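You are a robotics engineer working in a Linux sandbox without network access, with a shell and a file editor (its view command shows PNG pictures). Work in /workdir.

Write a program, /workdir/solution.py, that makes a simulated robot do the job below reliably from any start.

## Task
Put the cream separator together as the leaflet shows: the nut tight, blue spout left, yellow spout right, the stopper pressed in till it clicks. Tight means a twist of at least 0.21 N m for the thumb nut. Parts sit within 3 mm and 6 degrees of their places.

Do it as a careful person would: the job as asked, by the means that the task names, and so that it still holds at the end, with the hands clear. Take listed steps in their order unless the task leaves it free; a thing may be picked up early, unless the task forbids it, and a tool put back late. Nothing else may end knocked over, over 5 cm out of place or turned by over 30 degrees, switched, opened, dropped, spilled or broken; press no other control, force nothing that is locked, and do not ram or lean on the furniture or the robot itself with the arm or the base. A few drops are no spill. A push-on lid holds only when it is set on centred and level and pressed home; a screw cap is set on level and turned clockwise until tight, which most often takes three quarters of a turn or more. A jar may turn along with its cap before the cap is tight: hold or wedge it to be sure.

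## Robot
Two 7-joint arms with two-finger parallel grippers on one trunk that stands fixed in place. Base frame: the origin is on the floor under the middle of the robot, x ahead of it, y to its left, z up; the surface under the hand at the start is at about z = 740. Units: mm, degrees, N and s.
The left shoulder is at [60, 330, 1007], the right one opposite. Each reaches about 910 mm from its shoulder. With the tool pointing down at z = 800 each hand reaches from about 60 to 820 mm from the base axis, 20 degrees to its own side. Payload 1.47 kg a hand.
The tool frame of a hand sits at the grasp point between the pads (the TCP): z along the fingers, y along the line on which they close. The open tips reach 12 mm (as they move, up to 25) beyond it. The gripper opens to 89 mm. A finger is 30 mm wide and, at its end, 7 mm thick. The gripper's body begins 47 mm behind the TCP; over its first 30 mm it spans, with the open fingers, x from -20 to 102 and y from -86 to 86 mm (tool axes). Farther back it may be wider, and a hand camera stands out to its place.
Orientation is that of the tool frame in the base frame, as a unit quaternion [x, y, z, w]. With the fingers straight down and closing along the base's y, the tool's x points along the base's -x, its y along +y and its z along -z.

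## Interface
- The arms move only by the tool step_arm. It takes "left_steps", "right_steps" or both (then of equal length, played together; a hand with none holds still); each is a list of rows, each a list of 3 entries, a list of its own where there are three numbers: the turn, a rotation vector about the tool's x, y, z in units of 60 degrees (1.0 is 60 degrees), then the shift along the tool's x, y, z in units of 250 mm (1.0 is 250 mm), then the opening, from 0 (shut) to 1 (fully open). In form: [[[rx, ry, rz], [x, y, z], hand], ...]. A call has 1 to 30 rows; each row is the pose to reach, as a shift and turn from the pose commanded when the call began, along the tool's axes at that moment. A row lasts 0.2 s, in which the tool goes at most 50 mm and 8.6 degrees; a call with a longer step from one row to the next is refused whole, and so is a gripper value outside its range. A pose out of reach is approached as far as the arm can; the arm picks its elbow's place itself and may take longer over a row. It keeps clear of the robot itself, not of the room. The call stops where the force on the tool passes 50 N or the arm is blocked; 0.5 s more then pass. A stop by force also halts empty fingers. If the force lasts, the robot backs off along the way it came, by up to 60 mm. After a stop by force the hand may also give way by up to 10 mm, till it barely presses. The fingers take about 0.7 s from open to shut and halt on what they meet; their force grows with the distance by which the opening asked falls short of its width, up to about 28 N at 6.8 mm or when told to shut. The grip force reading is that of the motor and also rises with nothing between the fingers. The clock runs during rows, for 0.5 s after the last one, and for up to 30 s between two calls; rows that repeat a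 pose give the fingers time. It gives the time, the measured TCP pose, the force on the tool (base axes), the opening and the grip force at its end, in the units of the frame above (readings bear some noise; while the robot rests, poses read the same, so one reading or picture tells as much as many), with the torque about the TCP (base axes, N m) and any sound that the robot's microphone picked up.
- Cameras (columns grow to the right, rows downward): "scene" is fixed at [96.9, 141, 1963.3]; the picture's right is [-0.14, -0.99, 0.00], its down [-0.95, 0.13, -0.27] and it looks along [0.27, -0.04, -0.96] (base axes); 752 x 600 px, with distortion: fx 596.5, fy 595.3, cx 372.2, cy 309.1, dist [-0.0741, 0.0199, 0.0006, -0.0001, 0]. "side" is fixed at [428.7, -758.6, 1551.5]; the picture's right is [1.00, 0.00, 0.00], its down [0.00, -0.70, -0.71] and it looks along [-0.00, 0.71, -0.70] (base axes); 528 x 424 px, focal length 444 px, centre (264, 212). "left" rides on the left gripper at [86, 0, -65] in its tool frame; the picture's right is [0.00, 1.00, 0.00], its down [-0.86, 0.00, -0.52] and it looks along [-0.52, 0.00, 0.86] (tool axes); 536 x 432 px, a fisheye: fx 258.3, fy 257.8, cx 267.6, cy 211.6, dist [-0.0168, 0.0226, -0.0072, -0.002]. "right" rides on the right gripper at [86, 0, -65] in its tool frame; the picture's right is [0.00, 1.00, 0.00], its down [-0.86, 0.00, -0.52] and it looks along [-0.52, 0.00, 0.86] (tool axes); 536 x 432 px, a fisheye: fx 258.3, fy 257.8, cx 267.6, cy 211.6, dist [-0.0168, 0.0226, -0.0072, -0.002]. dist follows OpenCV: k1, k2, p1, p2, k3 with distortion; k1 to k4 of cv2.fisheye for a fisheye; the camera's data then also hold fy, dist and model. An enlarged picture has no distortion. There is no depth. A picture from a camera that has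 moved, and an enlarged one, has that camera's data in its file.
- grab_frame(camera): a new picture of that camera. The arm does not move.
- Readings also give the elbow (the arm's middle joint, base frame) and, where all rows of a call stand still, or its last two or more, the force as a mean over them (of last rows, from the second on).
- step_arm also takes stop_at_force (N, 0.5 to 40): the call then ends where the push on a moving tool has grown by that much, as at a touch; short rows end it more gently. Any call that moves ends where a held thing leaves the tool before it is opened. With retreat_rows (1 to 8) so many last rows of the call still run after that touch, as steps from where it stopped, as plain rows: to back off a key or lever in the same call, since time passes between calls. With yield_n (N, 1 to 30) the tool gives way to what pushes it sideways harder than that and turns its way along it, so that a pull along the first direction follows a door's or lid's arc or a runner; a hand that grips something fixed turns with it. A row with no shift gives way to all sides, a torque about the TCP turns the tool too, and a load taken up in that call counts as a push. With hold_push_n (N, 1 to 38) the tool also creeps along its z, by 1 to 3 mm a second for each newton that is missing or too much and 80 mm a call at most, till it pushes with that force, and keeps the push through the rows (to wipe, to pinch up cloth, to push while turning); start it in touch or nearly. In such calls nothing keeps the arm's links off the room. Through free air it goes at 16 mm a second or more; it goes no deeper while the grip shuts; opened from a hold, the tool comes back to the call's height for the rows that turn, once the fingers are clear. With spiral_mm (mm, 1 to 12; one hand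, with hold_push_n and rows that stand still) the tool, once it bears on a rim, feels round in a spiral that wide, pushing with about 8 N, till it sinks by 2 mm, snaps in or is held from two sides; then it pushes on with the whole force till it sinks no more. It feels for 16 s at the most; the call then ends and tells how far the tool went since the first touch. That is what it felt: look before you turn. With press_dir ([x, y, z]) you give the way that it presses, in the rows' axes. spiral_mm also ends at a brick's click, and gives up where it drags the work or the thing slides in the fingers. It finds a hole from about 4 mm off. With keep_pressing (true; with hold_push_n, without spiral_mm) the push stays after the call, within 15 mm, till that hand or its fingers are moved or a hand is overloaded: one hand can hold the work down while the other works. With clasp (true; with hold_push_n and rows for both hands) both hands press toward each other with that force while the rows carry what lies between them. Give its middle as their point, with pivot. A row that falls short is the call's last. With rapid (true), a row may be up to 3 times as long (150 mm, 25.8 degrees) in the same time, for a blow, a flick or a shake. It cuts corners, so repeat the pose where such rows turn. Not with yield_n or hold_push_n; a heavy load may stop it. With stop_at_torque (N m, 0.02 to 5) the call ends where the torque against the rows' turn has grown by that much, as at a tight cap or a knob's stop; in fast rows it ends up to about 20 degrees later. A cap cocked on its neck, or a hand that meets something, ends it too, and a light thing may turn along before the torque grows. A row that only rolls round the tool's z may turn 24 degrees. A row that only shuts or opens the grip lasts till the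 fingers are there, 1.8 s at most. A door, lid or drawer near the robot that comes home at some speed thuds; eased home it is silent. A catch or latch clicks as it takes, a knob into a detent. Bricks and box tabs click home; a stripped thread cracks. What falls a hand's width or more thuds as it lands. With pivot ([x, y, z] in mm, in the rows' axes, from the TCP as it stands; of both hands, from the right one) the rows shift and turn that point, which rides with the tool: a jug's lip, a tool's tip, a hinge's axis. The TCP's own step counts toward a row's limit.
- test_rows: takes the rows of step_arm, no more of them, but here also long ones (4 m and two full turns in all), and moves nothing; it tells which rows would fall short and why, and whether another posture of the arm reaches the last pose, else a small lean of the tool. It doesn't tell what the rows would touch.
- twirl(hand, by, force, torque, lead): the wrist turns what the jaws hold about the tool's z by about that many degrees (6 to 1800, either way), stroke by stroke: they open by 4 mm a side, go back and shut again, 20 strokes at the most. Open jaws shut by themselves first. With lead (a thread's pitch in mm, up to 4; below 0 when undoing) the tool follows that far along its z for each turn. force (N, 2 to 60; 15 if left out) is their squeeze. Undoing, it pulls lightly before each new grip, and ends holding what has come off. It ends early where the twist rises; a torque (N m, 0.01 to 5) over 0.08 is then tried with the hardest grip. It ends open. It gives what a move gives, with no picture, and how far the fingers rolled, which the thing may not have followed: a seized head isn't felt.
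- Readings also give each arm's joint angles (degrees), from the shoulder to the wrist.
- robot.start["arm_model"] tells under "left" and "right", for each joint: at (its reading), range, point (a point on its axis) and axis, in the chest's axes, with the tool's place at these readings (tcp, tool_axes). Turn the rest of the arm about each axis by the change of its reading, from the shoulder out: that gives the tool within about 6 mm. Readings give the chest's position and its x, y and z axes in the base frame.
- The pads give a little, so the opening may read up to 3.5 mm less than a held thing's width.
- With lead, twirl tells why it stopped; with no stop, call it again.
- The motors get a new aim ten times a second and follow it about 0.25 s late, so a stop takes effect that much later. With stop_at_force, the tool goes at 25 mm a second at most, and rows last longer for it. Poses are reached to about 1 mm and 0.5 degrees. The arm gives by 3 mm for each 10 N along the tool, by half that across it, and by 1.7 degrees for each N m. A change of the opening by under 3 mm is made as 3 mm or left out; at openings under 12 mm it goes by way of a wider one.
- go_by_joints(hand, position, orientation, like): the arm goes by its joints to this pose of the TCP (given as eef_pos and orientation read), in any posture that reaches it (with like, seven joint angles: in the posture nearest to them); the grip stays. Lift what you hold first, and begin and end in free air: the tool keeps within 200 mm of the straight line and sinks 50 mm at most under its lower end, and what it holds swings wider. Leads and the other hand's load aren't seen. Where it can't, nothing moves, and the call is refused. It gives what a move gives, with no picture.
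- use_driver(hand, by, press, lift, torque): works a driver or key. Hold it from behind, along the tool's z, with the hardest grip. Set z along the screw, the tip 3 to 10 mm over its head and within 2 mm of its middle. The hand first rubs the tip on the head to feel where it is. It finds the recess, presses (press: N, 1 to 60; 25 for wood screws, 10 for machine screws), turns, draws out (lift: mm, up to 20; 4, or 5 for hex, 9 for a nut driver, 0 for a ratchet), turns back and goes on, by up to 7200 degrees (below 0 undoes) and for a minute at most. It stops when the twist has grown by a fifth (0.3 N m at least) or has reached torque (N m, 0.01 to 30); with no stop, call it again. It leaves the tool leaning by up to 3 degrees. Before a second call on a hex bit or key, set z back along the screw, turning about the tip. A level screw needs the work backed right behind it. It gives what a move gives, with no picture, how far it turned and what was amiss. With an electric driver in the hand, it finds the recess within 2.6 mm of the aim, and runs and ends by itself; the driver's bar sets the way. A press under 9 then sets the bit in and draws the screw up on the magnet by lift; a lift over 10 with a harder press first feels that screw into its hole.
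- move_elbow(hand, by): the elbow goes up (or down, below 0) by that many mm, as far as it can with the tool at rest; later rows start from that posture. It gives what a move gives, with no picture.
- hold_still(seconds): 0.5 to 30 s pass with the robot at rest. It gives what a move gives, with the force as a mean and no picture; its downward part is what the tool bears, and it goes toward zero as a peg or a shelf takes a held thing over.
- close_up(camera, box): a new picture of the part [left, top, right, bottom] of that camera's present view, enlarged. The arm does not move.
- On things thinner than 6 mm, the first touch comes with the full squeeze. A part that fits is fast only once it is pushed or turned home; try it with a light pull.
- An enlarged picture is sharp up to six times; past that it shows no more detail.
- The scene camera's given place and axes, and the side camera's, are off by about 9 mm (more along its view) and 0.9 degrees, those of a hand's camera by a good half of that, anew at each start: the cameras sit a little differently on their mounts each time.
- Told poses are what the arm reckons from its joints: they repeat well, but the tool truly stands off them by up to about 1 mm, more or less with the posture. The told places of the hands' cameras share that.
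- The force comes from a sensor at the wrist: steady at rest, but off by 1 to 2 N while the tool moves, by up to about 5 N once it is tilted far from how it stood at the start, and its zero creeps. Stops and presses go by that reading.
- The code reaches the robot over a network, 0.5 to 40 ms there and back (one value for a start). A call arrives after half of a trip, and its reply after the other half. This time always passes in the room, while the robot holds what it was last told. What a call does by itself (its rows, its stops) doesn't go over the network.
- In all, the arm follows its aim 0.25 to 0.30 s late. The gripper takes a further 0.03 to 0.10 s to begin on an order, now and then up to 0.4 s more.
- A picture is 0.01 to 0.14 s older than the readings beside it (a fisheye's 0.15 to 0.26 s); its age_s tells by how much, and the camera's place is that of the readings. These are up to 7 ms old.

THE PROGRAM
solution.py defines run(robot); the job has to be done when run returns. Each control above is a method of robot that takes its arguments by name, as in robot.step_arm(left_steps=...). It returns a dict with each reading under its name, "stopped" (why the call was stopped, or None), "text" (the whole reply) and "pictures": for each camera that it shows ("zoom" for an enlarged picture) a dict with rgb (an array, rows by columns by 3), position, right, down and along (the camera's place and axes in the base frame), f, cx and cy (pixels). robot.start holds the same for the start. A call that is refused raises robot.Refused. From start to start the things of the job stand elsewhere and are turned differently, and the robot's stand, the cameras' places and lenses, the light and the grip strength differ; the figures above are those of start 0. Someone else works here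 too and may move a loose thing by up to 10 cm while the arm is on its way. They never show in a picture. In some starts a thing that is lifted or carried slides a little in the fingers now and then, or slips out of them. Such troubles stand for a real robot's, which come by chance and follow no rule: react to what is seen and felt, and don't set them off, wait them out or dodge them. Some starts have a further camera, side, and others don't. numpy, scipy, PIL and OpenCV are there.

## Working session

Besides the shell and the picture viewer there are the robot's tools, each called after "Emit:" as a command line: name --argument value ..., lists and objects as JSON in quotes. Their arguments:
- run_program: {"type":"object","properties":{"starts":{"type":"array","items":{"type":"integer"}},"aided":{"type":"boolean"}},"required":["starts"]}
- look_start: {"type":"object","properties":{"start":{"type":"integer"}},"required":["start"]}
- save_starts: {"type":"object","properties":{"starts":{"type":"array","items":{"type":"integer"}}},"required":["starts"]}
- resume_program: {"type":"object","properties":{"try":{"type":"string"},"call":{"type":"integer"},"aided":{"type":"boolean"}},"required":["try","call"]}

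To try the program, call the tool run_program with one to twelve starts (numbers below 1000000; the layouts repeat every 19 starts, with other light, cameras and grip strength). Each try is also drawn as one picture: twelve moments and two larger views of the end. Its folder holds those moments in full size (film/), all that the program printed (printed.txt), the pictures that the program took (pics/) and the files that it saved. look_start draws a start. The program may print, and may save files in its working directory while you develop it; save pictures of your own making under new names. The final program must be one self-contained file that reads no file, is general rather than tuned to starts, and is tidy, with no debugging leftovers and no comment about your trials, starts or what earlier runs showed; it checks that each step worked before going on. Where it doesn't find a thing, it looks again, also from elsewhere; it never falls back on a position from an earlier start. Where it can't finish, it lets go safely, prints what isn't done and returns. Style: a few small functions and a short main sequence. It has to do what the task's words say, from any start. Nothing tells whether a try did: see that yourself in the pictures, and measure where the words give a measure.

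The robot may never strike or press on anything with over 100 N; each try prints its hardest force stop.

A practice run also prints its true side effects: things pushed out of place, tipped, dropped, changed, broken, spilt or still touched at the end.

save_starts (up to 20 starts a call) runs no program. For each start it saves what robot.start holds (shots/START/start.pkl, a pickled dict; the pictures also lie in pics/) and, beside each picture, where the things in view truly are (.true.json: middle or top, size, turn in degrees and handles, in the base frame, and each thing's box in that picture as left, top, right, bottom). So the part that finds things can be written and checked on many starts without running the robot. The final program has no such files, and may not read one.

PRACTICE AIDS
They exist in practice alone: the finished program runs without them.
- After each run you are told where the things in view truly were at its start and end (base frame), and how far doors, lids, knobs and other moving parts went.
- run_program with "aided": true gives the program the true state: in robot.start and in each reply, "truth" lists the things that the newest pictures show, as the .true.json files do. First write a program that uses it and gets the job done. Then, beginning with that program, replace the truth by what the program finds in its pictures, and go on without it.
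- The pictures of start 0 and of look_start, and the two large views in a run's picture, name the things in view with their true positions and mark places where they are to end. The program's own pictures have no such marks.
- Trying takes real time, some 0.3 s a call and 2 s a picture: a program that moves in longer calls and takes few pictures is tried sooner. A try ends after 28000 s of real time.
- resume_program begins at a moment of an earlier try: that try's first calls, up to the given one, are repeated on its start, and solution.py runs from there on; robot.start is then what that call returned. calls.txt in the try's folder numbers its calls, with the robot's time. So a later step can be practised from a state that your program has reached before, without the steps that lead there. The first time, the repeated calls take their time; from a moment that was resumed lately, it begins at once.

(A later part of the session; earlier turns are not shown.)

```bash
cd /workdir && cat src/10_geom.py src/20_shapes.py src/30_vision.py
```

```text
"""Puts the cream separator together with two arms and their hand cameras.

Lengths are in mm, angles in degrees and poses are 4 x 4 matrices. A part's own
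frame lies in the middle of its underside, with z along its axis.
"""
from contextlib import suppress
from dataclasses import dataclass
from itertools import combinations, product

import cv2
import numpy as np
from scipy.optimize import least_squares
from scipy.spatial import cKDTree
from scipy.spatial.transform import Rotation

TABLE = 740.0
HIGH = 1070.0  # a hand at this height clears everything on the table


class Trouble(Exception):
    """A step did not go as planned."""


# ---------------------------------------------------------------- geometry

def shift(x=0.0, y=0.0, z=0.0):
    pose = np.eye(4)
    pose[:3, 3] = x, y, z
    return pose


def turn(x=0.0, y=0.0, z=0.0):
    return motion([0, 0, 0, x, y, z])


def motion(values):
    """The poses for rows of (shift, rotation vector)."""
    values = np.array(values, float)
    poses = np.tile(np.eye(4), values.shape[:-1] + (1, 1))
    poses[..., :3, :3] = Rotation.from_rotvec(values[..., 3:], degrees=True).as_matrix()
    poses[..., :3, 3] = values[..., :3]
    return poses


def between(start, end):
    """The (shift, rotation vector) from one pose to another, in the axes of the first."""
    step = np.linalg.inv(start) @ end
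    return np.r_[step[:3, 3], Rotation.from_matrix(step[:3, :3]).as_rotvec(degrees=True)]


def moved(pose, points):
    return np.asarray(points, float) @ pose[:3, :3].T + pose[:3, 3]


def downward(yaw, tilt=0.0):
    """Fingers down, the camera on the side `yaw`; a positive tilt raises the camera."""
    return turn(z=yaw) @ turn(y=-tilt) @ turn(x=180)


def slant(pose):
    """The shortest turn that takes fingers pointing down to those of this pose."""
    across = np.cross(pose[:3, 2], (0, 0, 1))
    return across * (180 - lean(pose)) / (np.linalg.norm(across) + 1e-9)


def heading(vector):
    return np.degrees(np.arctan2(vector[1], vector[0]))


def wrap(angle):
    return (angle + 180) % 360 - 180


def lean(pose):
    return np.degrees(np.arccos(np.clip(pose[2, 2], -1, 1)))


def apart(a, b):
    """The level distance between two poses."""
    return np.linalg.norm(a[:2, 3] - b[:2, 3])


# ------------------------------------------------------------------ shapes

def circle(radius, height, count):
    """Points on a level circle, and its direction at each."""
    angle = np.arange(count) * 2 * np.pi / count
    x, y = np.cos(angle), np.sin(angle)
    return np.c_[radius * x, radius * y, np.full(count, height), -y, x, np.zeros(count)]


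def line(start, end, spacing):
    """Points on a straight line, and its direction at each."""
    way = np.subtract(end, start)
    length = np.linalg.norm(way)
    along = np.arange(spacing / 2, length, spacing)[:, None] / length
    return np.c_[start + along * way, np.ones_like(along) * way / length]


def box(low, high, spacing=5.0):
    """Points on the faces of a box."""
    ticks = [np.linspace(a, b, 1 + int(np.ceil((b - a) / spacing))) for a, b in zip(low, high)]
    points = np.array(list(product(*ticks)))
    return points[((points == low) | (points == high)).any(axis=1)]


class Shape:
    """A turned solid, given by the (radius, height) corners of its section.

    `outlines` are further edges, as level rectangles (x0, x1, y0, y1, z), `extras` are
    points on further solid pieces, `colours` are (colour, points, whether they have it),
    and `rests` are the tilts at which it can lie when it has tipped over.
    """

    def __init__(self, section, outlines=(), extras=(), colours=(), rests=()):
        self.section, self.colours = np.array(section, float), colours
        self.radius, self.height = self.section.max(axis=0)
        self.spacing = 0.8 + self.radius / 20
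        self.sides = list(zip(self.section, np.roll(self.section, -1, axis=0)))
        self.lines = [line((*a, z), (*b, z), self.spacing) for x0, x1, y0, y1, z in outlines
                      for a in ((x0, y0), (x1, y1)) for b in ((x0, y1), (x1, y0))]
        self.solid = np.zeros((int(5 * self.height) + 10, int(5 * self.radius) + 10), np.uint8)
        cv2.fillPoly(self.solid, [np.round(5 * self.section).astype(np.int32)], 1)
        rings = [circle(r, h, 2 + int(2 * r))[:, :3] for a, b in self.sides
                 for r, h in np.linspace(a, b, 2 + int(np.linalg.norm(b - a) / 4))[1:]]
        self.skin = np.vstack([*rings, *extras])
        self.length = 2 * np.pi * self.section[:, 0].sum() + self.spacing * sum(map(len, self.lines))
        self.tipped = [turn(z=yaw) @ turn(y=tilt) @ shift(z=-self.height / 2) for tilt in rests
                       for yaw in range(0, 360, 30 if tilt < 180 else 360)]

    def on_table(self, poses):
        """The poses, each raised as far as the shape would reach into the table."""
        cosine, (radius, height) = poses[:, 2, 2:3], self.section.T
        lowest = (height * cosine - radius * np.sqrt(np.abs(1 - cosine ** 2))).min(axis=1)
        poses[:, 2, 3] = np.maximum(poses[:, 2, 3], TABLE - lowest)
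        return poses

    def resting(self, pose):
        """The pose, moved up or down until the shape rests on the table."""
        return self.on_table(np.array([shift(z=TABLE - pose[2, 3]) @ pose]))[0]

    def edges(self, eye):
        """The points, with directions, on the edges that are seen from `eye`."""
        found = [circle(r, h, int(2 * np.pi * (r + 6) / self.spacing))
                 for r, h in self.section if r > 0]
        for (r0, h0), (r1, h1) in self.sides:
            across = (r0 * (h1 - h0) + (r1 - r0) * (eye[2] - h0))
            if abs(h1 - h0) > 3 and abs(across) < abs(h1 - h0) * np.hypot(*eye[:2]) and r0 + r1:
                graze = np.arccos(across / ((h1 - h0) * np.hypot(*eye[:2])))
                for angle in np.arctan2(eye[1], eye[0]) + np.array([graze, -graze]):
                    out = np.array([np.cos(angle), np.sin(angle)])
                    found.append(line((*r0 * out, h0), (*r1 * out, h1), self.spacing))
        found = np.vstack(found + self.lines)
        rays = eye - found[:, :3]
        rays /= np.linalg.norm(rays, axis=1, keepdims=True)
        probes = found[:, None, :3] + rays[:, None] * np.arange(1, 2 * self.radius + self.height, 0.7)[:, None]
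        cells = 5 * np.dstack([np.hypot(probes[..., 0], probes[..., 1]), probes[..., 2]])
        core = cv2.erode(self.solid, np.ones((3, 3)))
        hidden = cv2.remap(core, cells.astype(np.float32), None, cv2.INTER_NEAREST).any(axis=1)
        return found[~hidden]


def finger_length(width):
    """How far the finger tips reach beyond the TCP at this opening."""
    return np.sqrt(55.0 ** 2 - (width / 2 - 8.9) ** 2) - 30.0


def finger_outline(width):
    """The edges of both finger tips that the hand's camera sees, in the tool's frame."""
    y, z = width / 2 + 0.4, finger_length(width) - 1
    corners = np.array([(15, y + 7, z - 14), (15, y + 7, z), (15, y, z), (-15, y, z), (-15, y, z - 25)])
    return np.vstack([line(*corners[k:k + 2] * (1, side, 1), 0.7) for k in range(4) for side in (1, -1)])


def lipped(height, floor):
    """The section of a pan whose lip takes the next pan."""
    lip = [(49.7, -7), (54.1, -7), (54.1, 0), (52.7, 0), (51, -3), (51, -6), (47.7, -6)]
    return [(49.7, 1.5), *[(r, height + h) for r, h in lip], *floor]


def stripes(aside, heights):
    return np.array(list(product([0], (-aside, aside), heights)))


def spout(height):
    gutter = [(47.7, 3), (35.5, 3), (35.5, 18), (33.6, 18), (33.6, 0)]
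    return Shape(lipped(height, gutter), extras=[box((55, -8, 7), (119, 8, 33))], rests=[84])


FOOT = Shape([(6.6, 0), (29, 0), (29, 10), (24.3, 10), (24.3, 17.5), (10.5, 26.1), (10.5, 30),
              (6.6, 30)], rests=[138, 180])
RING = Shape([(25, 0), (29, 0), (29, 8), (25, 8)],
             colours=[("red", circle(27, 8, 40), True), ("red", circle(15, 4, 20), False)])
CONE = Shape([(0, 0), (23.5, 1), (10.5, 10.3), (10.5, 17.5), (6.6, 17.5), (6.7, 10)],
             rests=[129, 180])
HOOD = Shape([(0, 0), (29, 0), (29, 33), (13, 51), (13, 56), (6.6, 56), (6.7, 49.5), (0, 20)],
             rests=[87, 125, 180])
NUT = Shape([(5.3, 1.2), (11, 0), (11, 3.8), (14.8, 3.8), (14, 15), (5.3, 15)], rests=[90, 180],
            colours=[("brass", circle(10, 13, 20), True), ("brass", circle(24, 8, 20), False)])
BLUE, YELLOW = spout(51), spout(48)
CHAMBER = Shape(lipped(42, [(47.7, 12), (24, 12), (24, 16), (21.4, 16), (21.4, 12), (0, 0)]),
                rests=[83])
FLOAT = Shape([(0, 0), (19.9, 2), (19.7, 11.8), (7, 13), (6.8, 21.8), (0, 21.8)],
              rests=[92, 143, 180])
TANK = Shape([(6, 0), (49.7, 1.5), (49.7, 11), (69.5, 26), (72, 75), (67.8, 75), (66.6, 27),
              (48.4, 12), (11, 12), (11, 24), (8, 24), (6.4, 21)], rests=[87])
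STOPPER = Shape([(0, 0), (3.5, 0), (4.7, 2.5), (4.7, 11.3), (8.6, 11.3), (8.6, 14.5), (2.8, 15),
                 (2.8, 60.8), (8.7, 60.8), (10.8, 63), (10.8, 80.6), (8.2, 82.7), (0, 82.7)],
                colours=[("brass", stripes(1.5, range(2, 56, 2)), True),
                         ("brass", stripes(8, range(20, 52, 2)), False),
                         ("black", stripes(6, range(64, 81, 2)), True),
                         ("black", stripes(17, range(64, 81, 2)), False)], rests=[88])
HELD_STOPPER = Shape(STOPPER.section, colours=STOPPER.colours[:3])  # between black fingers
BLOCK = Shape([(0, 22), (6.2, 22)], [(-30, 30, -30, 30, 22)], [box((-30, -30, 0), (30, 30, 22), 3)])
BASE = Shape([(0, 12), (55.8, 44), (56, 56), (52.8, 56), (51, 54), (51, 50), (12, 50), (12, 53),
              (6, 54), (6, 122), (5, 124.5), (5, 140), (3.9, 141.1), (0, 141.1)],
             [(-66, 138, -84, 84, 12), (-60, -46.5, 46.5, 80.5, 12),
              (-60, -46.5, -80.5, -46.5, 12)],
             [box((-66, -84, 0), (138, 84, 12), 4), box((0, -30, 12), (132, 30, 42)),
              box((98, -68, 40), (122, 15, 60)), box((98, -68, 60), (122, -44, 96))])
LEAFLET = np.array([(0.42 * z, y, z) for y in range(-210, 211, 6) for z in range(0, 270, 6)])


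# ------------------------------------------------------------------ vision

def camera_pose(data):
    pose = shift(*data["position"])
    pose[:3, :3] = np.transpose([data["right"], data["down"], data["along"]])
    return pose


def blur(image, sigma):
    return cv2.GaussianBlur(image, (0, 0), sigma)


def edge_field(rgb):
    """For each pixel, how much of an edge it is, times the cosine and sine of twice its angle."""
    image = blur(np.sqrt(rgb.astype(np.float32) + 20), 0.8)
    slope = cv2.Scharr(image, -1, 0, 1) - 1j * cv2.Scharr(image, -1, 1, 0)
    doubled = (slope ** 2).sum(axis=2) / 1024
    strength = np.sqrt(np.abs(doubled)) + 1e-6
    doubled /= strength * (blur(strength, 3) + 0.06)
    field = np.dstack([doubled.real, doubled.imag]).astype(np.float32)
    return field - blur(field, 7)


def sample(image, pixels):
    return cv2.remap(image, pixels.astype(np.float32), None, cv2.INTER_LINEAR)


def blueness(rgb):
    red, green, blue = cv2.split(blur(rgb.astype(np.float32), 0.8) + 8)
    return np.log(blue / np.minimum(red, green))


def ramp(values, low, high):
    return np.clip((values - low) / (high - low), 0, 1).astype(np.float32)


class Picture:
    """An enlarged picture from a hand camera."""

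    def __init__(self, data, arm):
        self.rgb, self.arm = data["rgb"], arm
        self.lens = np.array([[data["f"], 0, data["cx"] - 0.5], [0, data["f"], data["cy"] - 0.5],
                              [0, 0, 1]])
        self.camera = arm.pose @ arm.mount
        self.window = np.linalg.inv(self.camera) @ camera_pose(data)
        self.blueness = blueness(self.rgb)
        field = edge_field(self.rgb)
        self.fields = blur(field, 2.5), blur(field, 1.2), field

    @property
    def pose(self):
        return self.camera @ self.arm.mount_error @ self.window

    def pixels(self, points, poses=np.eye(4)):
        """Where the points of a thing show, for one or many poses of it."""
        matrix = (self.lens @ (np.linalg.inv(self.pose) @ poses)[..., :3, :]).astype(np.float32)
        rays = matrix.reshape(-1, 4) @ np.c_[points, np.ones(len(points))].astype(np.float32).T
        depth = np.maximum(rays[2::3], 1e-3)
        return cv2.merge([rays[0::3] / depth, rays[1::3] / depth])

    def points(self, pixels, height=TABLE):
        """Where pixels lie on a level plane."""
        pose = self.pose
        rays = np.c_[pixels, np.ones(len(pixels))] @ (pose[:3, :3] @ np.linalg.inv(self.lens)).T
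        return pose[:3, 3] + rays * (height - pose[2, 3]) / rays[:, 2:]

    def shows(self, points):
        pixels = self.pixels(points)[0]
        return ((pixels > 2) & (pixels < np.array(self.rgb.shape[1::-1]) - 3)).all(axis=1)

    def plan(self, corner, size, step, height=TABLE):
        """A level plane as seen from straight above; columns run along x and rows along y."""
        plane = np.array([[step, 0, corner[0]], [0, step, corner[1]], [0, 0, height], [0, 0, 1]])
        matrix = self.lens @ np.linalg.inv(self.pose)[:3] @ plane
        return cv2.warpPerspective(self.rgb, matrix, (size, size), borderMode=cv2.BORDER_REPLICATE,
                                   flags=cv2.INTER_LINEAR | cv2.WARP_INVERSE_MAP)

    def extent(self, size):
        """The corner, size and step of a plan that covers this picture."""
        middle = self.points([self.lens[:2, 2]])[0]
        half = 1.2 * np.linalg.norm(middle - self.pose[:3, 3]) * self.lens[0, 2] / self.lens[0, 0]
        return middle[:2] - half, size, 2 * half / size

    def tint(self):
        """How much bluer (above 0) or yellower than the table each pixel is."""
        return self.blueness - self.arm.wood

    def paint(self, colour):
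        """How clearly, from 0 to 1, each pixel has this colour."""
        red, green, _ = cv2.split(self.rgb.astype(np.float32))
        if colour == "black":
            return ramp(np.maximum(red, green), 80, 45)
        if colour == "red":
            return ramp(red / (green + 8), 1.5, 2.0)
        if colour == "brass":
            return ramp(self.tint(), -0.1, -0.45)
        return ramp(self.tint(), 0.12, 0.22) * ramp(green, 70, 100)

    def keep_changes(self, earlier):
        """Wipes out the edges of whatever looks the same in an earlier picture from this place."""
        v, u = np.indices(self.rgb.shape[:2])
        pixels = earlier.pixels(self.points(np.c_[u.ravel(), v.ravel()])).reshape(*u.shape, 2)
        change = np.log((blur(self.rgb, 1.5) + 20.0) / (sample(blur(earlier.rgb, 1.5), pixels) + 20.0))
        new = ramp(np.abs(change - np.median(change, axis=(0, 1))).max(axis=2), 0.08, 0.2)
        new = cv2.dilate(cv2.erode(new, np.ones((5, 5))), np.ones((17, 17)))
        self.fields = [field * new[..., None] for field in self.fields]

    def agreement(self, edges, poses, level):
        """How well each edge point, at each pose, lies along an edge of this picture."""
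        pixels = self.pixels(edges[:, :3], poses)
        x, y = cv2.split(self.pixels(edges[:, :3] + edges[:, 3:], poses) - pixels)
        cosine, sine = cv2.split(sample(self.fields[level], pixels))
        return (cosine * (x * x - y * y) + 2 * sine * x * y) / (x * x + y * y + 1e-6)


def grain(picture):
    """Marks on the table top: their places, pixels and descriptions."""
    corner, size, step = picture.extent(700)
    plan = cv2.cvtColor(picture.plan(corner, size, step), cv2.COLOR_RGB2GRAY)
    sift = cv2.SIFT_create(2500, contrastThreshold=0.008, enable_precise_upscale=True)
    marks, descriptions = sift.detectAndCompute(plan, None)
    places = np.array([(*corner + step * np.array(mark.pt), TABLE) for mark in marks])
    inside = picture.shows(places)
    return places[inside], picture.pixels(places[inside])[0], descriptions[inside]


def calibrate(arm, pictures):
    """Finds how the camera sits on its mount, from its own fingers and these views of the table."""
    fingers, outline, pairs = arm.snap(arm.pose[:3, 3], 75), finger_outline(arm.width), []
    for (one, a), (other, b) in combinations([(p, grain(p)) for p in pictures], 2):
        same = [(m.queryIdx, m.trainIdx) for m, rival in cv2.BFMatcher().knnMatch(a[2], b[2], k=2)
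                if m.distance < 0.75 * rival.distance
                and np.linalg.norm(a[0][m.queryIdx] - b[0][m.trainIdx]) < 35]
        if len(same) > 12:
            first, second = np.transpose(same)
            pairs.append((one, a[1][first], other, b[1][second]))

    def misfit(error):
        arm.mount_error = motion(error)
        return np.concatenate([(p.points(a) - q.points(b))[:, :2].ravel() for p, a, q, b in pairs]
                              + [error / (20, 20, 20, 2, 2, 2)])

    error = np.zeros(6)
    for tolerance in (5.0, 1.5, 0.5):
        error = least_squares(misfit, error, loss="cauchy", f_scale=tolerance).x
    for within in (5, 2):
        seen, _ = search(lambda poses, level: fingers.agreement(outline, poses, level).mean(axis=1),
                         arm.pose, (within, within, within, 0, 0, 0))
        dbg('fingers', between(arm.pose, seen)[:3], round(_, 2), arm.width)  # DEV
        error[:3] += (arm.pose - seen)[:3, 3] @ fingers.camera[:3, :3]
        error[3:] = least_squares(lambda angles: misfit(np.r_[error[:3], angles]), error[3:],
                                  loss="cauchy").x
    arm.mount_error = motion(error)
    arm.wood = np.median(np.hstack([sample(p.blueness, a[None]) for p, a, _, _ in pairs]))


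def search(score, pose, spread, pivot=None, tries=1500, settle=np.asarray):
    """The pose with the best score within `spread` (shifts and turns, in the pivot's frame)."""
    pivot = shift(*pose[:3, 3]) if pivot is None else pivot
    random = np.random.default_rng(0)
    guesses = random.uniform(-1, 1, (tries, 6)) * random.uniform(0.3, 1, (tries, 1)) ** 0.3
    guesses[0] = 0
    stride = 1.5 * tries ** (-1 / np.count_nonzero(spread))
    for level, keep in zip((0, 0, 1, 1, 1, 2, 2, 2, 2, 2), (40, 30, 20, 20, 15, 12, 10, 8, 8, 1)):
        poses = settle(pivot @ motion(guesses * spread) @ np.linalg.inv(pivot) @ pose)
        scores = score(poses, level)
        best = guesses[np.argsort(-scores)[:keep]]
        a, b, c = best[random.integers(keep, size=(3, tries // 5))]
        bred = a + random.uniform(0, 0.8, (len(a), 1)) * (b - c) * (random.random((len(a), 1)) < 0.5)
        bred += random.normal(0, stride, a.shape) * random.random((len(a), 1))
        guesses, stride = np.clip(np.vstack([best, bred]), -1, 1), 0.7 * stride
    return poses[scores.argmax()], scores.max()


def fit(shape, pictures, pose, spread, pivot=None, tries=1500):
    """The pose at which a shape's edges lie best on those of the pictures, and how well."""
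    views = []
    for picture in pictures:
        edges = shape.edges(moved(np.linalg.inv(pose), picture.pose[:3, 3]))
        inside = picture.shows(moved(pose, edges[:, :3]))
        if inside.mean() > 0.6:
            views.append((picture, edges[inside], [picture.paint(c) for c, _, _ in shape.colours]))
    if not views:
        return pose, 0.0

    def score(poses, level):
        total = 0
        for picture, edges, paints in views:
            total += picture.agreement(edges, poses, level).mean(axis=1)
            facing = poses @ turn(z=heading(moved(np.linalg.inv(pose), picture.pose[:3, 3])))
            for paint, (_, points, wanted) in zip(paints, shape.colours):
                share = sample(paint, picture.pixels(points[:, :3], facing)).mean(axis=1)
                total += 0.5 * (share - 0.3 if wanted else -share)
        return total / len(views)

    return search(score, pose, spread, pivot, tries, shape.on_table)


def refit(shape, pictures, pose, usual, utmost, pivot=None):
    """Like fit, but goes beyond the usual spread only where that is clearly better."""
    near = fit(shape, pictures, pose, usual, pivot, 2000)
    far = fit(shape, pictures, pose, utmost, pivot, 8000)
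    far = fit(shape, pictures, far[0], np.multiply(utmost, 0.3), pivot, 3000)
    return far if far[1] > 1.12 * near[1] else near
```

```bash
cd /workdir && cat src/40_find.py src/50_arm.py
```

```text
# ---------------------------------------------------------- finding things

SURE = 12.0  # the evidence from which a thing counts as seen


@dataclass(eq=False)
class Thing:
    shape: Shape
    pose: np.ndarray
    score: float
    name: str = ""

    @property
    def middle(self):
        return moved(self.pose, (0, 0, self.shape.height / 2))

    @property
    def lying(self):
        return lean(self.pose) > 55

    @property
    def evidence(self):
        """The score, weighted so that long outlines count for more than short ones."""
        return self.score * np.sqrt(self.shape.length)

    @property
    def skin(self):
        return moved(self.pose, self.shape.skin)


def summits(votes, count, floor):
    """The (column, row) of the highest local maxima."""
    rows, columns = np.nonzero((votes >= cv2.dilate(votes, np.ones((15, 15)))) & (votes > floor))
    return np.c_[columns, rows][np.argsort(-votes[rows, columns])[:count]]


def find_resting(shape, pictures, count, turned=0.0, attitude=np.eye(4)):
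    """The likeliest places of a shape that rests on the table in about this attitude."""
    rims, rest, guesses = Shape(shape.section), shape.resting(attitude), []
    for picture in pictures:
        v, u = np.mgrid[:picture.rgb.shape[0]:2, :picture.rgb.shape[1]:2]
        votes, tiles = np.zeros(u.shape, np.float32), u // 110 * 10 + v // 110
        poses = np.tile(rest, (*u.shape, 1, 1))
        poses[..., :2, 3] += picture.points(np.c_[u.ravel(), v.ravel()])[:, :2].reshape(*u.shape, 2)
        for tile in (tiles == number for number in np.unique(tiles)):
            edges = rims.edges(moved(np.linalg.inv(poses[tile].mean(axis=0)), picture.pose[:3, 3]))
            edges = edges[::1 + len(edges) // 150]
            votes[tile] = picture.agreement(edges, poses[tile], 1).mean(axis=1)
        for column, row in summits(votes, count, 0.13):
            if all(apart(poses[row, column], other) > 3 for other in guesses):
                guesses.append(poses[row, column])
    return [Thing(shape, *fit(shape, pictures, guess, (5, 5, 0, 0, 0, turned),
                              tries=1200 if turned else 150)) for guess in guesses]


def find_tipped(shape, pictures):
    """The likeliest poses of a part that leans on something or has tipped over."""
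    leaning = [turn(z=yaw) @ turn(y=tilt) for tilt in (16, 38) for yaw in range(0, 360, 30)]
    return [thing for attitude in leaning + shape.tipped
            for thing in find_resting(shape, pictures, 2, 18, attitude)]


def study(thing, pictures):
    """Finds out from close pictures how a thing rests, which may be otherwise than it seemed."""
    shape, middle = thing.shape, shift(*thing.middle)
    thing.pose, thing.score = refit(shape, pictures, thing.pose, (5, 5, 0, 0, 0, 6 * thing.lying),
                                    (10, 10, 16, 22, 22, 10 * thing.lying), middle)
    bar = 1.12 * thing.score
    for attitude in shape.tipped:
        guess = shape.resting(middle @ attitude)
        pose, score = fit(shape, pictures, guess, (9, 9, 0, 0, 0, 18), middle, 600)
        if score > bar:
            thing.pose, thing.score, bar = pose, score, score
    find_tube(thing, pictures)


def refind(thing, pictures, within):
    """The thing as the pictures show it, so near to where it stood or lay."""
    spread = within, within, 0, 0, 0, 8 * thing.lying
    return Thing(thing.shape, *fit(thing.shape, pictures, thing.pose, spread, shift(*thing.middle)))


def find_stopper(pictures):
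    """The likeliest poses of the stopper, lying or standing, with its knob on a dark spot."""
    found = []
    for picture in pictures:
        scale = picture.lens[0, 0] / (picture.pose[2, 3] - TABLE)
        dark, guesses = picture.paint("black"), []
        for spot in summits(blur(dark, 5 * scale) - blur(dark, 14 * scale), 8, 0.2):
            for height, poses in ((82.5, [np.eye(4)]),
                                  (11, [turn(z=yaw) @ turn(y=88) for yaw in range(0, 360, 30)])):
                knob = shift(*picture.points([spot], TABLE + height)[0])
                guesses += [fit(STOPPER, [picture], knob @ pose @ shift(z=-72), (4, 4, 0, 0, 0, 18),
                                knob, 400) for pose in poses]
        for pose, _ in sorted(guesses, key=lambda guess: -guess[1])[:2]:
            found.append(refind(Thing(STOPPER, pose, 0), pictures, 5))
    return sorted(found, key=lambda thing: -thing.score)[:1]


def tint(pictures, points):
    """How much bluer (above 0) or yellower than the table the points look from most above."""
    values = np.zeros(len(points))
    for picture in sorted(pictures, key=lambda p: -apart(p.pose, shift(*points.mean(axis=0)))):
        values = np.where(picture.shows(points), sample(picture.tint(), picture.pixels(points))[0],
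                          values)
    return values


def find_tube(thing, pictures):
    """Turns a spout's pose so that x runs along its tube; tells whether that has its colour."""
    if thing.shape not in (BLUE, YELLOW):
        return True
    fan = np.vstack([circle(r, thing.shape.height - 18 - 0.15 * r, 360) for r in range(70, 116, 5)])
    colour = tint(pictures, moved(thing.pose, fan[:, :3])) * (1 if thing.shape is BLUE else -1)
    around = ramp(colour, 0.45, 0.75).reshape(-1, 360).mean(axis=0)
    yaw = np.argmax(sum(np.roll(around, k) * (10 - abs(k)) for k in range(-9, 10)))
    thing.pose = thing.pose @ turn(z=yaw * (around[yaw] > 0.25))
    return around[yaw] > 0.4


def find_leaflet(pictures, base):
    """The pose of the middle of the leaflet's front edge, which stands behind the base."""
    def border(inset):
        return np.vstack([line((0.45 * inset, -210, inset), (0.45 * inset, 210, inset), 4)]
                         + [line((0, y, 0), (54, y, 120), 4) for y in (inset - 210, 210 - inset)])

    inner, outer = (np.vstack([border(side * inset)[:, :3] for inset in (3, 7, 15, 40)])
                    for side in (1, -1))
    papers = [(picture, picture.paint("white") - 0.5) for picture in pictures]

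    def score(poses, _):
        return sum(sample(paper, p.pixels(inner, poses)).mean(axis=1)
                   - sample(paper, p.pixels(outer, poses)).mean(axis=1) for p, paper in papers)

    return search(score, base @ shift(300, 250), (130, 250, 0, 0, 0, 25), tries=4000)[0]


NAMES = {FOOT: "bowl foot", RING: "rubber ring", CONE: "steel cone", HOOD: "bowl hood",
         NUT: "thumb nut", BLUE: "blue spout", YELLOW: "yellow spout", CHAMBER: "float chamber",
         FLOAT: "milk float", TANK: "milk tank", STOPPER: "tank stopper", BLOCK: "tap block"}


def identify(thing, pictures):
    """Names a thing, by its colour where the shape does not tell."""
    thing.name = NAMES[thing.shape]
    thing.score *= find_tube(thing, pictures)
    if thing.shape is CONE:
        skirt = moved(thing.pose, circle(17, 5.5, 40)[:, :3])
        if np.median(tint(pictures, skirt)) < -0.2:
            thing.name = "brass cone"


def find_things(pictures, shapes):
    """All loose things of these shapes in the pictures."""
    found = find_stopper(pictures) if STOPPER in shapes else []
    for shape in (shape for shape in shapes if shape is not STOPPER):
        found += find_resting(shape, pictures, 8 if shape in (CONE, BLOCK) else 4,
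                              45 * (shape is BLOCK))
    for thing in found:
        if thing.evidence > SURE:
            identify(thing, pictures)
    return distinct(found)


def distinct(found, least=SURE):
    """The well-founded finds, the best first; where two claim one place, the better one wins."""
    things = []
    for thing in sorted(found, key=lambda thing: -thing.evidence):
        if thing.evidence > least and not any(overlap(thing, other) for other in things):
            things.append(thing)
    return things


def overlap(one, other, share=0.9):
    gap = np.linalg.norm((one.middle - other.middle)[:2])
    return gap < share * (one.shape.radius + other.shape.radius)


# -------------------------------------------------------------------- arms

def raised(pose, height):
    """The pose, lifted to a height unless it is above that already."""
    return shift(z=max(0.0, height - pose[2, 3])) @ pose


class Arm:
    def __init__(self, robot, side):
        self.robot, self.side = robot, side
        self.sign = 1 if side == "left" else -1
        self.shoulder = np.array([60.0, 330.0 * self.sign, 1007.0])
        self.home = shift(300, self.shoulder[1], HIGH) @ downward(0)
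        self.partner = None  # the other arm
        self.load = None  # the thing in the fingers
        self.grasp = None  # the hand's pose in that thing's frame
        self.taken_at = None  # the hand's pose for putting that thing back
        self.heard_snap = self.fell_short = False
        self.read(robot.hold_still(seconds=0.5))
        self.opening = self.width
        self.lens = robot.grab_frame(camera=side)["pictures"][side]
        self.mount = np.linalg.inv(self.pose) @ camera_pose(self.lens)
        self.mount_error = np.eye(4)
        self.wood = None  # the blueness of the table in this hand's camera
        self.base = None  # the separator's base as this arm measures it

    def read(self, reply):
        self.pose = shift(*reply[self.side + "_eef_pos"])
        self.pose[:3, :3] = Rotation.from_quat(reply[self.side + "_orientation"]).as_matrix()
        self.width = reply[self.side + "_width"]
        self.joints, self.elbow = reply[self.side + "_joint angles"], reply[self.side + "_elbow"]
        self.heard_snap |= "snap" in str(reply.get("heard"))
        if self.load:
            self.load.pose = self.pose @ np.linalg.inv(self.grasp)
            if "left the tool" in str(reply["stopped"]) or self.width < 1:
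                self.load.pose[2, 3], self.load = TABLE, None
                raise Trouble("it slipped out of the fingers")
        return reply["stopped"]

    def bearing(self, pose):
        """The direction in which the arm points at this pose."""
        return heading(moved(pose, (0, 0, -247)) - self.shoulder)

    def twist(self, pose):
        """About how far the last joint is from its middle at this pose."""
        return wrap(heading((turn(*-slant(pose)) @ pose)[:3, 0]) - self.bearing(pose))

    def wrist(self, pose):
        inward = moved(np.linalg.inv(pose), self.shoulder)[:2]
        return moved(pose, (*76 * inward / np.linalg.norm(inward), -247))

    def span(self, pose):
        return np.linalg.norm(self.wrist(pose) - self.shoulder)

    def forearm(self, pose):
        """Points along the forearm, which rises toward the elbow unless the arm is stretched."""
        elbow = (self.wrist(pose) + self.shoulder + (0, 0, max(0, 630 - self.span(pose)))) / 2
        return np.linspace(self.wrist(pose), elbow, 10)

    def bend(self, pose):
        """How near to straight the wrist comes while the fingers tilt from down to this pose."""
        out, span = self.wrist(pose) - self.shoulder, self.span(pose)
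        dip = np.arccos(min(1, (351 ** 2 - 298 ** 2 + span ** 2) / (702 * span))) - np.arcsin(out[2] / span)
        forearm = (turn(z=heading(out)) @ turn(y=np.degrees(dip) + 13))[:3, 0]
        fingers = -Rotation.from_rotvec(np.linspace(0, slant(pose), 7), degrees=True).as_matrix()[..., 2]
        return np.degrees(np.arccos((fingers @ forearm).max()))

    def strain(self, pose):
        """A cost that grows as the arm is stretched, folded or twisted toward its limits."""
        return (np.interp(self.bend(pose), (12, 28), (15, 0))
                + np.interp(self.span(pose), (130, 190, 260, 600, 635, 650), (60, 8, 0, 0, 4, 100))
                + np.interp(apart(pose, shift(*self.shoulder)), (150, 170, 200), (100, 10, 0))
                + np.interp(abs(self.twist(pose)), (0, 110, 150, 175), (0, 1, 6, 100)))

    def trespass(self, point):
        """A cost for how near a point lies to the side where the other arm waits."""
        return np.interp(self.sign * (point[1] - self.partner.home[1, 3]), (160, 225), (100, 0))

    def lifted(self, pose, height):
        """The pose at a height, leant toward the shoulder as far as the arm's reach demands."""
        if pose[2, 3] >= height:
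            return pose
        across = np.cross(pose[:3, 3] - self.shoulder, (0, 0, 1))
        leant = [shift(*pose[:2, 3], height) @ turn(*angle * across / np.linalg.norm(across))
                 @ shift(*-pose[:3, 3]) @ pose for angle in range(0, 41, 2)]
        return min(leant, key=lambda option: max(635, self.span(option)))

    def path(self, start, goal, stride=40.0, swing=7.5):
        """Poses on a straight line to the goal, turning the way that the wrist allows."""
        wrist = self.sign * self.joints[6] if start is self.pose else 0.0
        yaw = wrist + wrap(self.twist(start) - wrist) + self.bearing(start)
        spin = self.twist(goal) + self.bearing(goal) - yaw
        way, tip = goal[:3, 3] - start[:3, 3], slant(goal) - slant(start)
        count = 1 + int(max(np.linalg.norm(way) / stride, (np.linalg.norm(tip) + abs(spin)) / swing))
        return [shift(*start[:3, 3] + s * way) @ turn(*slant(start) + s * tip)
                @ downward(yaw + s * spin) for s in np.arange(1, count + 1) / count]

    def rows(self, poses):
        steps = [between(self.pose, pose) for pose in poses]
        for before, step in zip(steps, steps[1:]):
            if np.linalg.norm(step[3:] - before[3:]) > 180:  # goes on past half a turn
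                step[3:] *= 1 - 360 / np.linalg.norm(step[3:])
        return {self.side + "_steps": [[(s[3:] / 60).tolist(), (s[:3] / 250).tolist(),
                                        min(1.0, self.opening / 89)] for s in steps]}

    def play(self, poses, **options):
        return self.read(self.robot.step_arm(**self.rows(poses), **options))

    def reaches(self, *stations):
        """Whether the arm can go through all these poses in turn."""
        poses = [pose for start, goal in zip((self.pose, *stations), stations)
                 for pose in self.path(start, goal, 300, 60)]
        try:
            self.fell_short = "fall short" in self.robot.test_rows(**self.rows(poses))["text"]
        except self.robot.Refused:
            return False
        return not self.fell_short

    def move(self, goal, stride=40.0):
        """Goes through free air to a pose."""
        for _ in range(6):
            stopped = self.play(self.path(self.pose, goal, stride)[:22])
            if np.abs(between(self.pose, goal)).max() < 2:
                return
            if stopped:
                raise Trouble(stopped)
        self.fell_short = True
        raise Trouble(f"the {self.side} arm fell short of a pose")

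    def lift_elbow(self):
        """Brings the elbow back up if it has drifted to the side."""
        aside = moved(turn(z=-self.bearing(self.pose)), self.elbow - self.shoulder)[1]
        if abs(aside) > 90 and abs(self.joints[2]) < 90:
            before = self.joints  # DEV
            self.read(self.robot.move_elbow(hand=self.side, by=300))
            dbg('elbow', self.side, round(aside), np.round(before), np.round(self.joints))  # DEV

    def unwind(self):
        """Takes up the arm's easiest posture, far from the joints' limits, a little higher up."""
        pose, self.fell_short = shift(z=50) @ self.pose, False
        easy = [-self.sign * self.bearing(pose), 0, 0, 100, 0, 70, self.sign * self.twist(pose)]
        before = self.joints  # DEV
        self.read(self.robot.go_by_joints(
            hand=self.side, position=pose[:3, 3].tolist(), like=np.array(easy).tolist(),
            orientation=Rotation.from_matrix(pose[:3, :3]).as_quat().tolist()))
        dbg('unwind', self.side, np.round(before), np.round(self.joints))  # DEV

    def rise(self, height):
        if self.pose[2, 3] < height - 3:
            self.move(self.lifted(self.pose, height), 20)

    def travel(self, goal, height):
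        """Goes up to a height, across, and down to the goal."""
        self.rise(height)
        self.move(self.lifted(goal, height))
        if not self.load:
            self.lift_elbow()
        if goal[2, 3] < height:
            self.move(goal, 25)

    def feel(self, goal, force):
        """Goes slowly to a pose until something resists; gives the distance left."""
        self.play(self.path(self.pose, goal, 10), stop_at_force=force)
        return np.linalg.norm(goal[:3, 3] - self.pose[:3, 3])

    def push(self, force, rows, **options):
        """Presses straight down for so many rows."""
        self.play([self.pose] * rows, hold_push_n=force, press_dir=(-self.pose[2, :3]).tolist(),
                  **options)

    def jaws(self, opening):
        self.opening, self.load = opening, None
        self.play([self.pose])

    def seize(self, thing, width):
        """Shuts the fingers on a thing of about this width."""
        self.grasp, self.taken_at = np.linalg.inv(thing.pose) @ self.pose, self.pose
        self.jaws(0)
        if not max(1, width - 4) < self.width < width + 3:
            raise Trouble(f"the fingers shut to {self.width} mm and not to {width} mm")
        self.load = thing

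    def above(self, point, twist=0.0):
        """The pose with the fingers straight down at a point."""
        return shift(*point) @ downward(heading(point - self.shoulder) + twist)

    def over(self, x, y, height, twist=0.0):
        """The pose that puts the camera over a point, with a free view straight down."""
        hand = downward(heading((x, y, 0) - self.shoulder) + twist, 16)
        return shift(*(x, y) - (hand @ self.mount)[:2, 3], height) @ hand

    def snap(self, point, radius):
        """An enlarged picture of the surroundings of a point."""
        self.read(self.robot.hold_still(seconds=0.5))
        ray = moved(np.linalg.inv(self.pose @ self.mount @ self.mount_error), point)
        aside, size = np.hypot(*ray[:2]) + 1e-6, np.array(self.lens["rgb"].shape[1::-1])
        middle = ray[:2] / aside * np.arctan2(aside, ray[2]) * self.lens["f"]
        half = int(np.clip(self.lens["f"] * np.arctan(radius / np.linalg.norm(ray)), 45, 200))
        u, v = np.clip(middle + (self.lens["cx"], self.lens["cy"]), half, size - 1 - half)
        frame = [int(u) - half, int(v) - half, int(u) + half, int(v) + half]
        return Picture(self.robot.close_up(camera=self.side, box=frame)["pictures"]["zoom"], self)

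    def portrait(self, shape, pose):
        """A close picture of a thing that is expected at this pose."""
        half = shape.height / 2
        return self.snap(moved(pose, (0, 0, half)), max(shape.radius, half) + 35)
```

```bash
cd /workdir && cat src/60_bench.py src/70_plan.py
```

```text
# --------------------------------------------------------------- the bench

class Bench:
    """Both arms, and what they have seen of the table."""

    def __init__(self, robot):
        self.arms = Arm(robot, "left"), Arm(robot, "right")
        self.arms[1].partner, self.arms[0].partner = self.arms
        self.active = self.base = self.leaflet = None
        self.loose, self.built = [], []
        self.centre, self.first_views = None, []  # of the overviews

    @property
    def top(self):
        """The height of the separator as it stands now."""
        standing = set(self.built + self.loose) - {arm.load for arm in self.arms}
        return max([TABLE + BASE.height] + [thing.skin[:, 2].max() for thing in standing])

    @property
    def clear(self):
        """The height at which an empty hand passes over the separator."""
        return self.top + 65

    def nearest(self, *poses):
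        return min(self.arms, key=lambda arm: max(apart(shift(*arm.shoulder), p) for p in poses))

    def park(self, arm):
        if np.abs(between(arm.pose, arm.home)).max() > 10:
            arm.travel(arm.home, self.clear)

    def use(self, arm):
        """Gets the other arm out of this one's way."""
        self.park(arm.partner)
        self.active = arm
        return arm

    def first_reachable(self, options, stations):
        """The cheapest of the (cost, arm, ...) options whose stations the arm can go through."""
        for cost, arm, *choice in sorted(options, key=lambda option: option[0])[:60]:
            if cost < 100 and self.use(arm).reaches(*stations(*choice)):
                return (arm, *choice)
        raise Trouble("no hand can get there")

    def hover(self, arm, x, y, height, twist=0.0):
        """Brings a camera over a point, or as near to that as its arm gets with ease."""
        outward = (np.array([x, y]) - arm.shoulder[:2]) / apart(shift(x, y), shift(*arm.shoulder))
        poses = {d: arm.over(*(x, y) + d * outward, height, twist) for d in range(-300, 261, 20)}
        options = [(arm.strain(pose) + abs(d) / 20, arm, pose) for d, pose in poses.items()]
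        _, pose = self.first_reachable(options, lambda pose: [pose])
        arm.opening = 89
        arm.travel(pose, self.clear)
        return arm

    def view(self, arm, x, y, height, twist=0.0):
        return self.hover(arm, x, y, height, twist).snap((x, y, TABLE), 0.54 * (height + 87 - TABLE))

    def overview(self, arm):
        """Pictures of this arm's side of the table."""
        return [self.view(arm, *self.centre + (x, y * arm.sign), HIGH, twist * arm.sign)
                for x, y, twist in ((-80, 160, -70), (160, 160, 10), (160, 400, 0), (-80, 400, 70))]

    def find_base(self):
        for arm, x, y in product(self.arms, (480, 620, 340), (30, 250)):
            found = find_resting(BASE, [self.view(arm, x, y * arm.sign, HIGH, -50 * arm.sign)], 5, 30)
            if any(thing.score > 0.4 for thing in found):
                return max(found, key=lambda thing: thing.score).pose
        raise Trouble("the separator's base is nowhere to be seen")

    def survey(self, _):
        """Finds the base, calibrates both cameras on the table's grain and maps the table."""
        self.base = self.find_base()
        self.centre, self.first_views = self.base[:2, 3], []
        for arm in self.arms:
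            arm.home[1, 3] = arm.sign * max(330, arm.sign * self.base[1, 3] + 370)
        for arm in self.arms:
            wide = self.overview(arm)
            close = [self.view(arm, *self.base[:2, 3] + (0, 0.5 * twist), self.clear - 15, twist)
                     for twist in (100 * arm.sign, 0, -100 * arm.sign)]
            calibrate(arm, wide + close)
            arm.base, score = fit(BASE, close, self.base, (20, 20, 0, 0, 0, 3), tries=4000)
            if score < 0.4:
                raise Trouble(f"the {arm.side} camera's views of the base do not agree")
            self.first_views += wide
        self.base = self.arms[0].base
        self.leaflet = find_leaflet(self.first_views, self.base)
        self.note(self.first_views)
        dbg('survey', self)  # DEV

    def on_free_table(self, thing):
        x, y, _ = moved(np.linalg.inv(self.leaflet), thing.middle)
        return (not (x > 0 and abs(y) < 215) and apart(thing.pose, self.base) > 60
                and thing.middle[0] > self.base[0, 3] - 250)

    def enter(self, things, share=0.9):
        """Puts things on the map, in place of whatever was thought to be there."""
        self.loose = things + [old for old in self.loose
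                               if not any(overlap(old, new, share) for new in things)]

    def note(self, pictures, wanted=None):
        """Brings the map up to date with these pictures; gives the wanted things in them."""
        used = [thing.shape for thing in self.built]
        shapes = [shape for shape in NAMES if used.count(shape) < (4 if shape is CONE else 1)]
        seen = list(filter(self.on_free_table, find_things(pictures, shapes)))
        self.enter(seen)
        return [thing for thing in seen if thing.name == wanted]

    def finds(self, part):
        """What looks like a part: where it was last seen, then anywhere, then in any attitude."""
        known, near, wide = [thing for thing in self.loose if thing.name == part.name], [], []
        if known:
            last = max(known, key=lambda thing: thing.evidence)
            self.loose.remove(last)
            arm = self.nearest(last.pose, self.base)
            for dx, dy, twist in ((0, 0, 0), (60, -80, -50), (-60, 80, 50)):
                near.append(self.view(arm, *last.middle[:2] + (dx, dy), self.clear + 15, twist))
                yield from self.note(near[-1:], part.name)
        for arm in self.arms:
            wide += self.overview(arm)
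            yield from self.note(wide[-4:], part.name)
        for picture, earlier in zip(wide, self.first_views):
            picture.keep_changes(earlier)
        tipped = [thing for thing in find_tipped(part.shape, near + wide) if self.on_free_table(thing)
                  and not any(overlap(thing, other, 0.5) for other in self.loose)]
        yield from distinct(tipped, SURE - 4)[:4]

    def confirm(self, thing):
        """Looks at a find from two sides, which shows how it rests and whether it is real."""
        arm, middle = self.nearest(thing.pose, self.base), shift(*thing.middle)
        sides = moved(middle @ turn(z=heading((middle - self.base)[:2, 3])), [(0, -80, 0), (0, 80, 0)])
        before = thing.pose  # DEV
        study(thing, [self.hover(arm, x, y, self.clear + 15).portrait(thing.shape, thing.pose)
                      for x, y, _ in sides])
        dbg('confirm', thing, before, middle)  # DEV
        return thing.evidence > SURE and thing.score > 0.33

    def locate(self, part):
        for thing in self.finds(part):
            if self.confirm(thing):
                if part.shape is not CONE:  # there is only one of its kind
                    self.loose = [other for other in self.loose if other.shape is not part.shape]
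                thing.name = part.name
                self.enter([thing], 0.55)
                return thing
            self.loose = [other for other in self.loose if other is not thing]
        raise Trouble("it is nowhere to be seen")

    def obstacles(self, but, *further):
        clouds = [thing.skin for thing in [*self.loose, *self.built, *further] if thing is not but]
        tube = [but.skin[np.hypot(*but.shape.skin[:, :2].T) > but.shape.radius + 0.5]]
        return cKDTree(np.vstack(clouds + tube + [moved(self.base, BASE.skin),
                                                  moved(self.leaflet, LEAFLET)]))

    def open_spots(self, arm, thing, asides=(260,)):
        """Points of the table beside the separator where this arm has room, the best first."""
        obstacles, (x, y) = self.obstacles(thing), self.base[:2, 3]
        spots = [np.array([max(ahead, x - 160), y + side * aside, TABLE])
                 for ahead, aside, side in product((380, 440, 500), asides, (-1, 1))]
        return sorted(spots, key=lambda spot: arm.strain(arm.above(spot + (0, 0, 250)))
                      + 2 * arm.trespass(spot) - min(120, obstacles.query(spot)[0]))


# ---------------------------------------------------------- choosing grips

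@dataclass
class Grip:
    """How a part is held."""
    width: float  # of the part between the fingers
    height: float  # of the finger tips over the part's underside
    slack: float  # how much lower a tilted finger's corner may reach
    wall: float = 0.0  # the radius of the wall that is pinched, or 0 to grip across the axis
    tilts: tuple = (0, 8, -8, 15, -15, 22, -22)

    def hand(self, yaw, tilt, side=1):
        """The hand's pose in the part's frame."""
        angle, most = np.radians(tilt), 15 if self.wall else 8
        lift = max(0.0, 15 * abs(np.sin(angle)) - self.slack)
        ahead = lift and np.clip(lift / np.tan(angle), -most, most)  # grips nearer the low corner
        return (turn(z=yaw) @ shift(ahead, side * self.wall, self.height + lift) @ downward(0, tilt)
                @ shift(z=-finger_length(self.width)))


GRIPS = {FOOT: Grip(48.6, 12, 1), RING: Grip(4.5, 1.8, 0, 26.5, (35,)), CONE: Grip(21, 11.5, 6),
         HOOD: Grip(58, 14, 9), NUT: Grip(30, 3, 1), FLOAT: Grip(14, 13.7, 0.5),
         BLUE: Grip(9, 34, 9, 50), YELLOW: Grip(9, 31, 9, 50), CHAMBER: Grip(9, 25, 9, 50),
         TANK: Grip(4.5, 58, 9, 69), STOPPER: Grip(22, 65, 9)}
SHAFT, KNOB = [(33, 7), (38, 7), (43, 7)], [(72, 22), (79, 22)]  # from the stopper's tip, width
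TURNS = (-30, 60), (60, -30), (-12, 60), (42, -30), (-30, 90)  # tilts for righting a part
PLAY = 14.0  # how much wider than a part the fingers open
HEADROOM = 30.0  # how far over the separator a part is carried


def crowding(obstacles, opening):
    """A function that gives a cost for how near the hand comes to anything at a pose."""
    half, tip = opening / 2, finger_length(max(0, opening - PLAY))
    finger = np.vstack([box((-15, half, tip - 17), (15, half + 7, tip), 4),
                        box((-15, half, -15), (15, half + 11, tip - 17), 6),
                        box((-18, half, -47), (18, half + 22, -15), 9)])
    body = np.vstack([box((-22, -70, -80), (22, 70, -47), 12),
                      box((22, -20, -90), (104, 20, -47), 12),
                      *[circle(50, z, 20)[:, :3] for z in range(-320, -79, 16)]])
    points = np.vstack([finger, finger * (1, -1, 1), body])
    margin = np.r_[np.zeros(2 * len(finger)), np.full(len(body), 8)]

    def cost(pose):
        hand = moved(pose, points)
        gap = (obstacles.query(hand, distance_upper_bound=30)[0] - margin).min()
        gap = min(gap, hand[margin > 0, 2].min() - TABLE - 8)
        outboard = np.abs(hand[:, 1]).max() - max(abs(pose[1, 3]) + 75, 480)
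        return np.interp(gap, (1, 3.5, 6, 10, 20), (100, 30, 8, 2, 0)) + max(0, outboard) / 4

    return cost


def awkwardness(arm, obstacles, low, high):
    """A cost for the arm's going down from one pose to another among these obstacles."""
    gap = obstacles.query(arm.forearm(low), distance_upper_bound=110)[0].min()
    return (max(arm.strain(low), arm.strain(high)) + np.interp(gap, (60, 75, 110), (100, 15, 0))
            + max(arm.trespass(low[:3, 3]), arm.trespass(arm.wrist(low))))


def choose_grip(bench, thing, seat):
    """An arm, its pose in the part's frame, and how the part is turned on its seat."""
    grip, obstacles, options = GRIPS[thing.shape], bench.obstacles(thing), []
    crowded = crowding(obstacles, grip.width + PLAY)
    yaws = np.arange(0, 360, 15)
    lifts = [raised(pose, bench.top + HEADROOM) for pose in (thing.pose, seat)]
    for tilt, side in product(grip.tilts, (1, -1) if grip.wall else (1,)):
        hands = [grip.hand(yaw, tilt, side) for yaw in yaws]
        cramped = [np.array([crowded(pose @ hand) for hand in hands])
                   for pose in (thing.pose, shift(z=15) @ seat)]
        for arm in bench.arms:
            take, put = (np.array([awkwardness(arm, obstacles, low @ hand, high @ hand)
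                                   for hand in hands]) for low, high in zip((thing.pose, seat), lifts))
            take += cramped[0] + abs(tilt) / 4 + 2 * (arm is not bench.nearest(thing.pose, seat))
            put += (cramped[1] - cramped[1].min()) / 4
            for k, hand in enumerate(hands):
                m = k if thing.shape in (BLUE, YELLOW) else put.argmin()
                options.append((take[k] + put[m], arm, hand, turn(z=yaws[m] - yaws[k])))
    return bench.first_reachable(options, lambda hand, spin: [
        pose @ hand for pose in (lifts[0], thing.pose, lifts[0], lifts[1] @ spin, seat @ spin)])


def pinch(point, yaw, tilt, width):
    """The pose for taking a point just over the table between the finger tips."""
    sine, cosine = abs(np.sin(np.radians(tilt))), np.cos(np.radians(tilt))
    fingers, wrist = 1.5 + 15 * sine + 6 * cosine, 20 + 50 * sine - 95 * cosine  # room they need
    return (raised(shift(*point), TABLE + max(fingers, wrist)) @ downward(yaw, tilt)
            @ shift(z=6 - finger_length(width)))


def choose_turn(bench, thing):
    """An arm, and its poses before and after giving a tipped part about a quarter turn back."""
    shape, obstacles, options = thing.shape, bench.obstacles(thing), []
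    width, (radii, heights) = 2 * shape.radius, shape.section.T
    waist = moved(thing.pose, (0, 0, heights[radii > shape.radius - 0.5].mean()))
    crowded, around = crowding(obstacles, width + PLAY), range(0, 360, 30)

    def cost(hand):
        return crowded(hand) + awkwardness(arm, obstacles, hand, raised(hand, bench.clear))

    for arm, (before, after) in product(bench.arms, TURNS):
        spots = bench.open_spots(arm, thing, (190, 260, 330, 400))[:5]
        spot, facing = min(product(spots, around), key=lambda place: cost(pinch(*place, after, width))
                           + cost(pinch(*place, before, width)) / 4)  # it may need another turn
        put = pinch(spot, facing, after, width)
        unfinished = np.interp(lean(thing.pose) - abs(after - before), (-30, 0, 20, 62, 75),
                               (30, 0, 12, 20, 55))
        for yaw in around if lean(thing.pose) > 165 else [heading(thing.pose[:3, 2])]:
            take = pinch(waist, yaw + 180 * (before > after), before, width)
            options.append((cost(take) + cost(put) + unfinished + max(before, after - 60) / 4,
                            arm, take, put))
    return bench.first_reachable(options, lambda take, put: [
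        raised(hand, height) for hand in (take, put) for height in (bench.clear, 0, bench.clear)])


def lying_grips(bench, stopper, obstacles, holds):
    """The (cost, arm, pose, width) of each way to take the lying stopper."""
    to_tip = heading(-stopper.pose[:3, 2])
    for arm, (along, width), about, tilt in product(bench.arms, holds, (0, 180), GRIPS[STOPPER].tilts):
        x, y, z = moved(stopper.pose, (0, 0, along))
        z = max(z - 6, TABLE + 2 + 15 * abs(np.sin(np.radians(tilt))))
        hand = shift(x, y, z) @ downward(to_tip + about, tilt) @ shift(z=-finger_length(width))
        cost = (crowding(obstacles, width + PLAY)(hand) + abs(tilt) / 4 + (along - 33) / 5
                + awkwardness(arm, obstacles, hand, raised(hand, TABLE + 100)))
        yield cost, arm, hand, width


def choose_lying_grip(bench, stopper, holds):
    """An arm, its pose in the frame of the lying stopper, and the width that it grips."""
    options = lying_grips(bench, stopper, bench.obstacles(stopper), holds)
    arm, hand, width = bench.first_reachable(options, lambda hand, _: [raised(hand, TABLE + 100), hand])
    dbg('plan', arm, hand)  # DEV
    return arm, np.linalg.inv(stopper.pose) @ hand, width
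```

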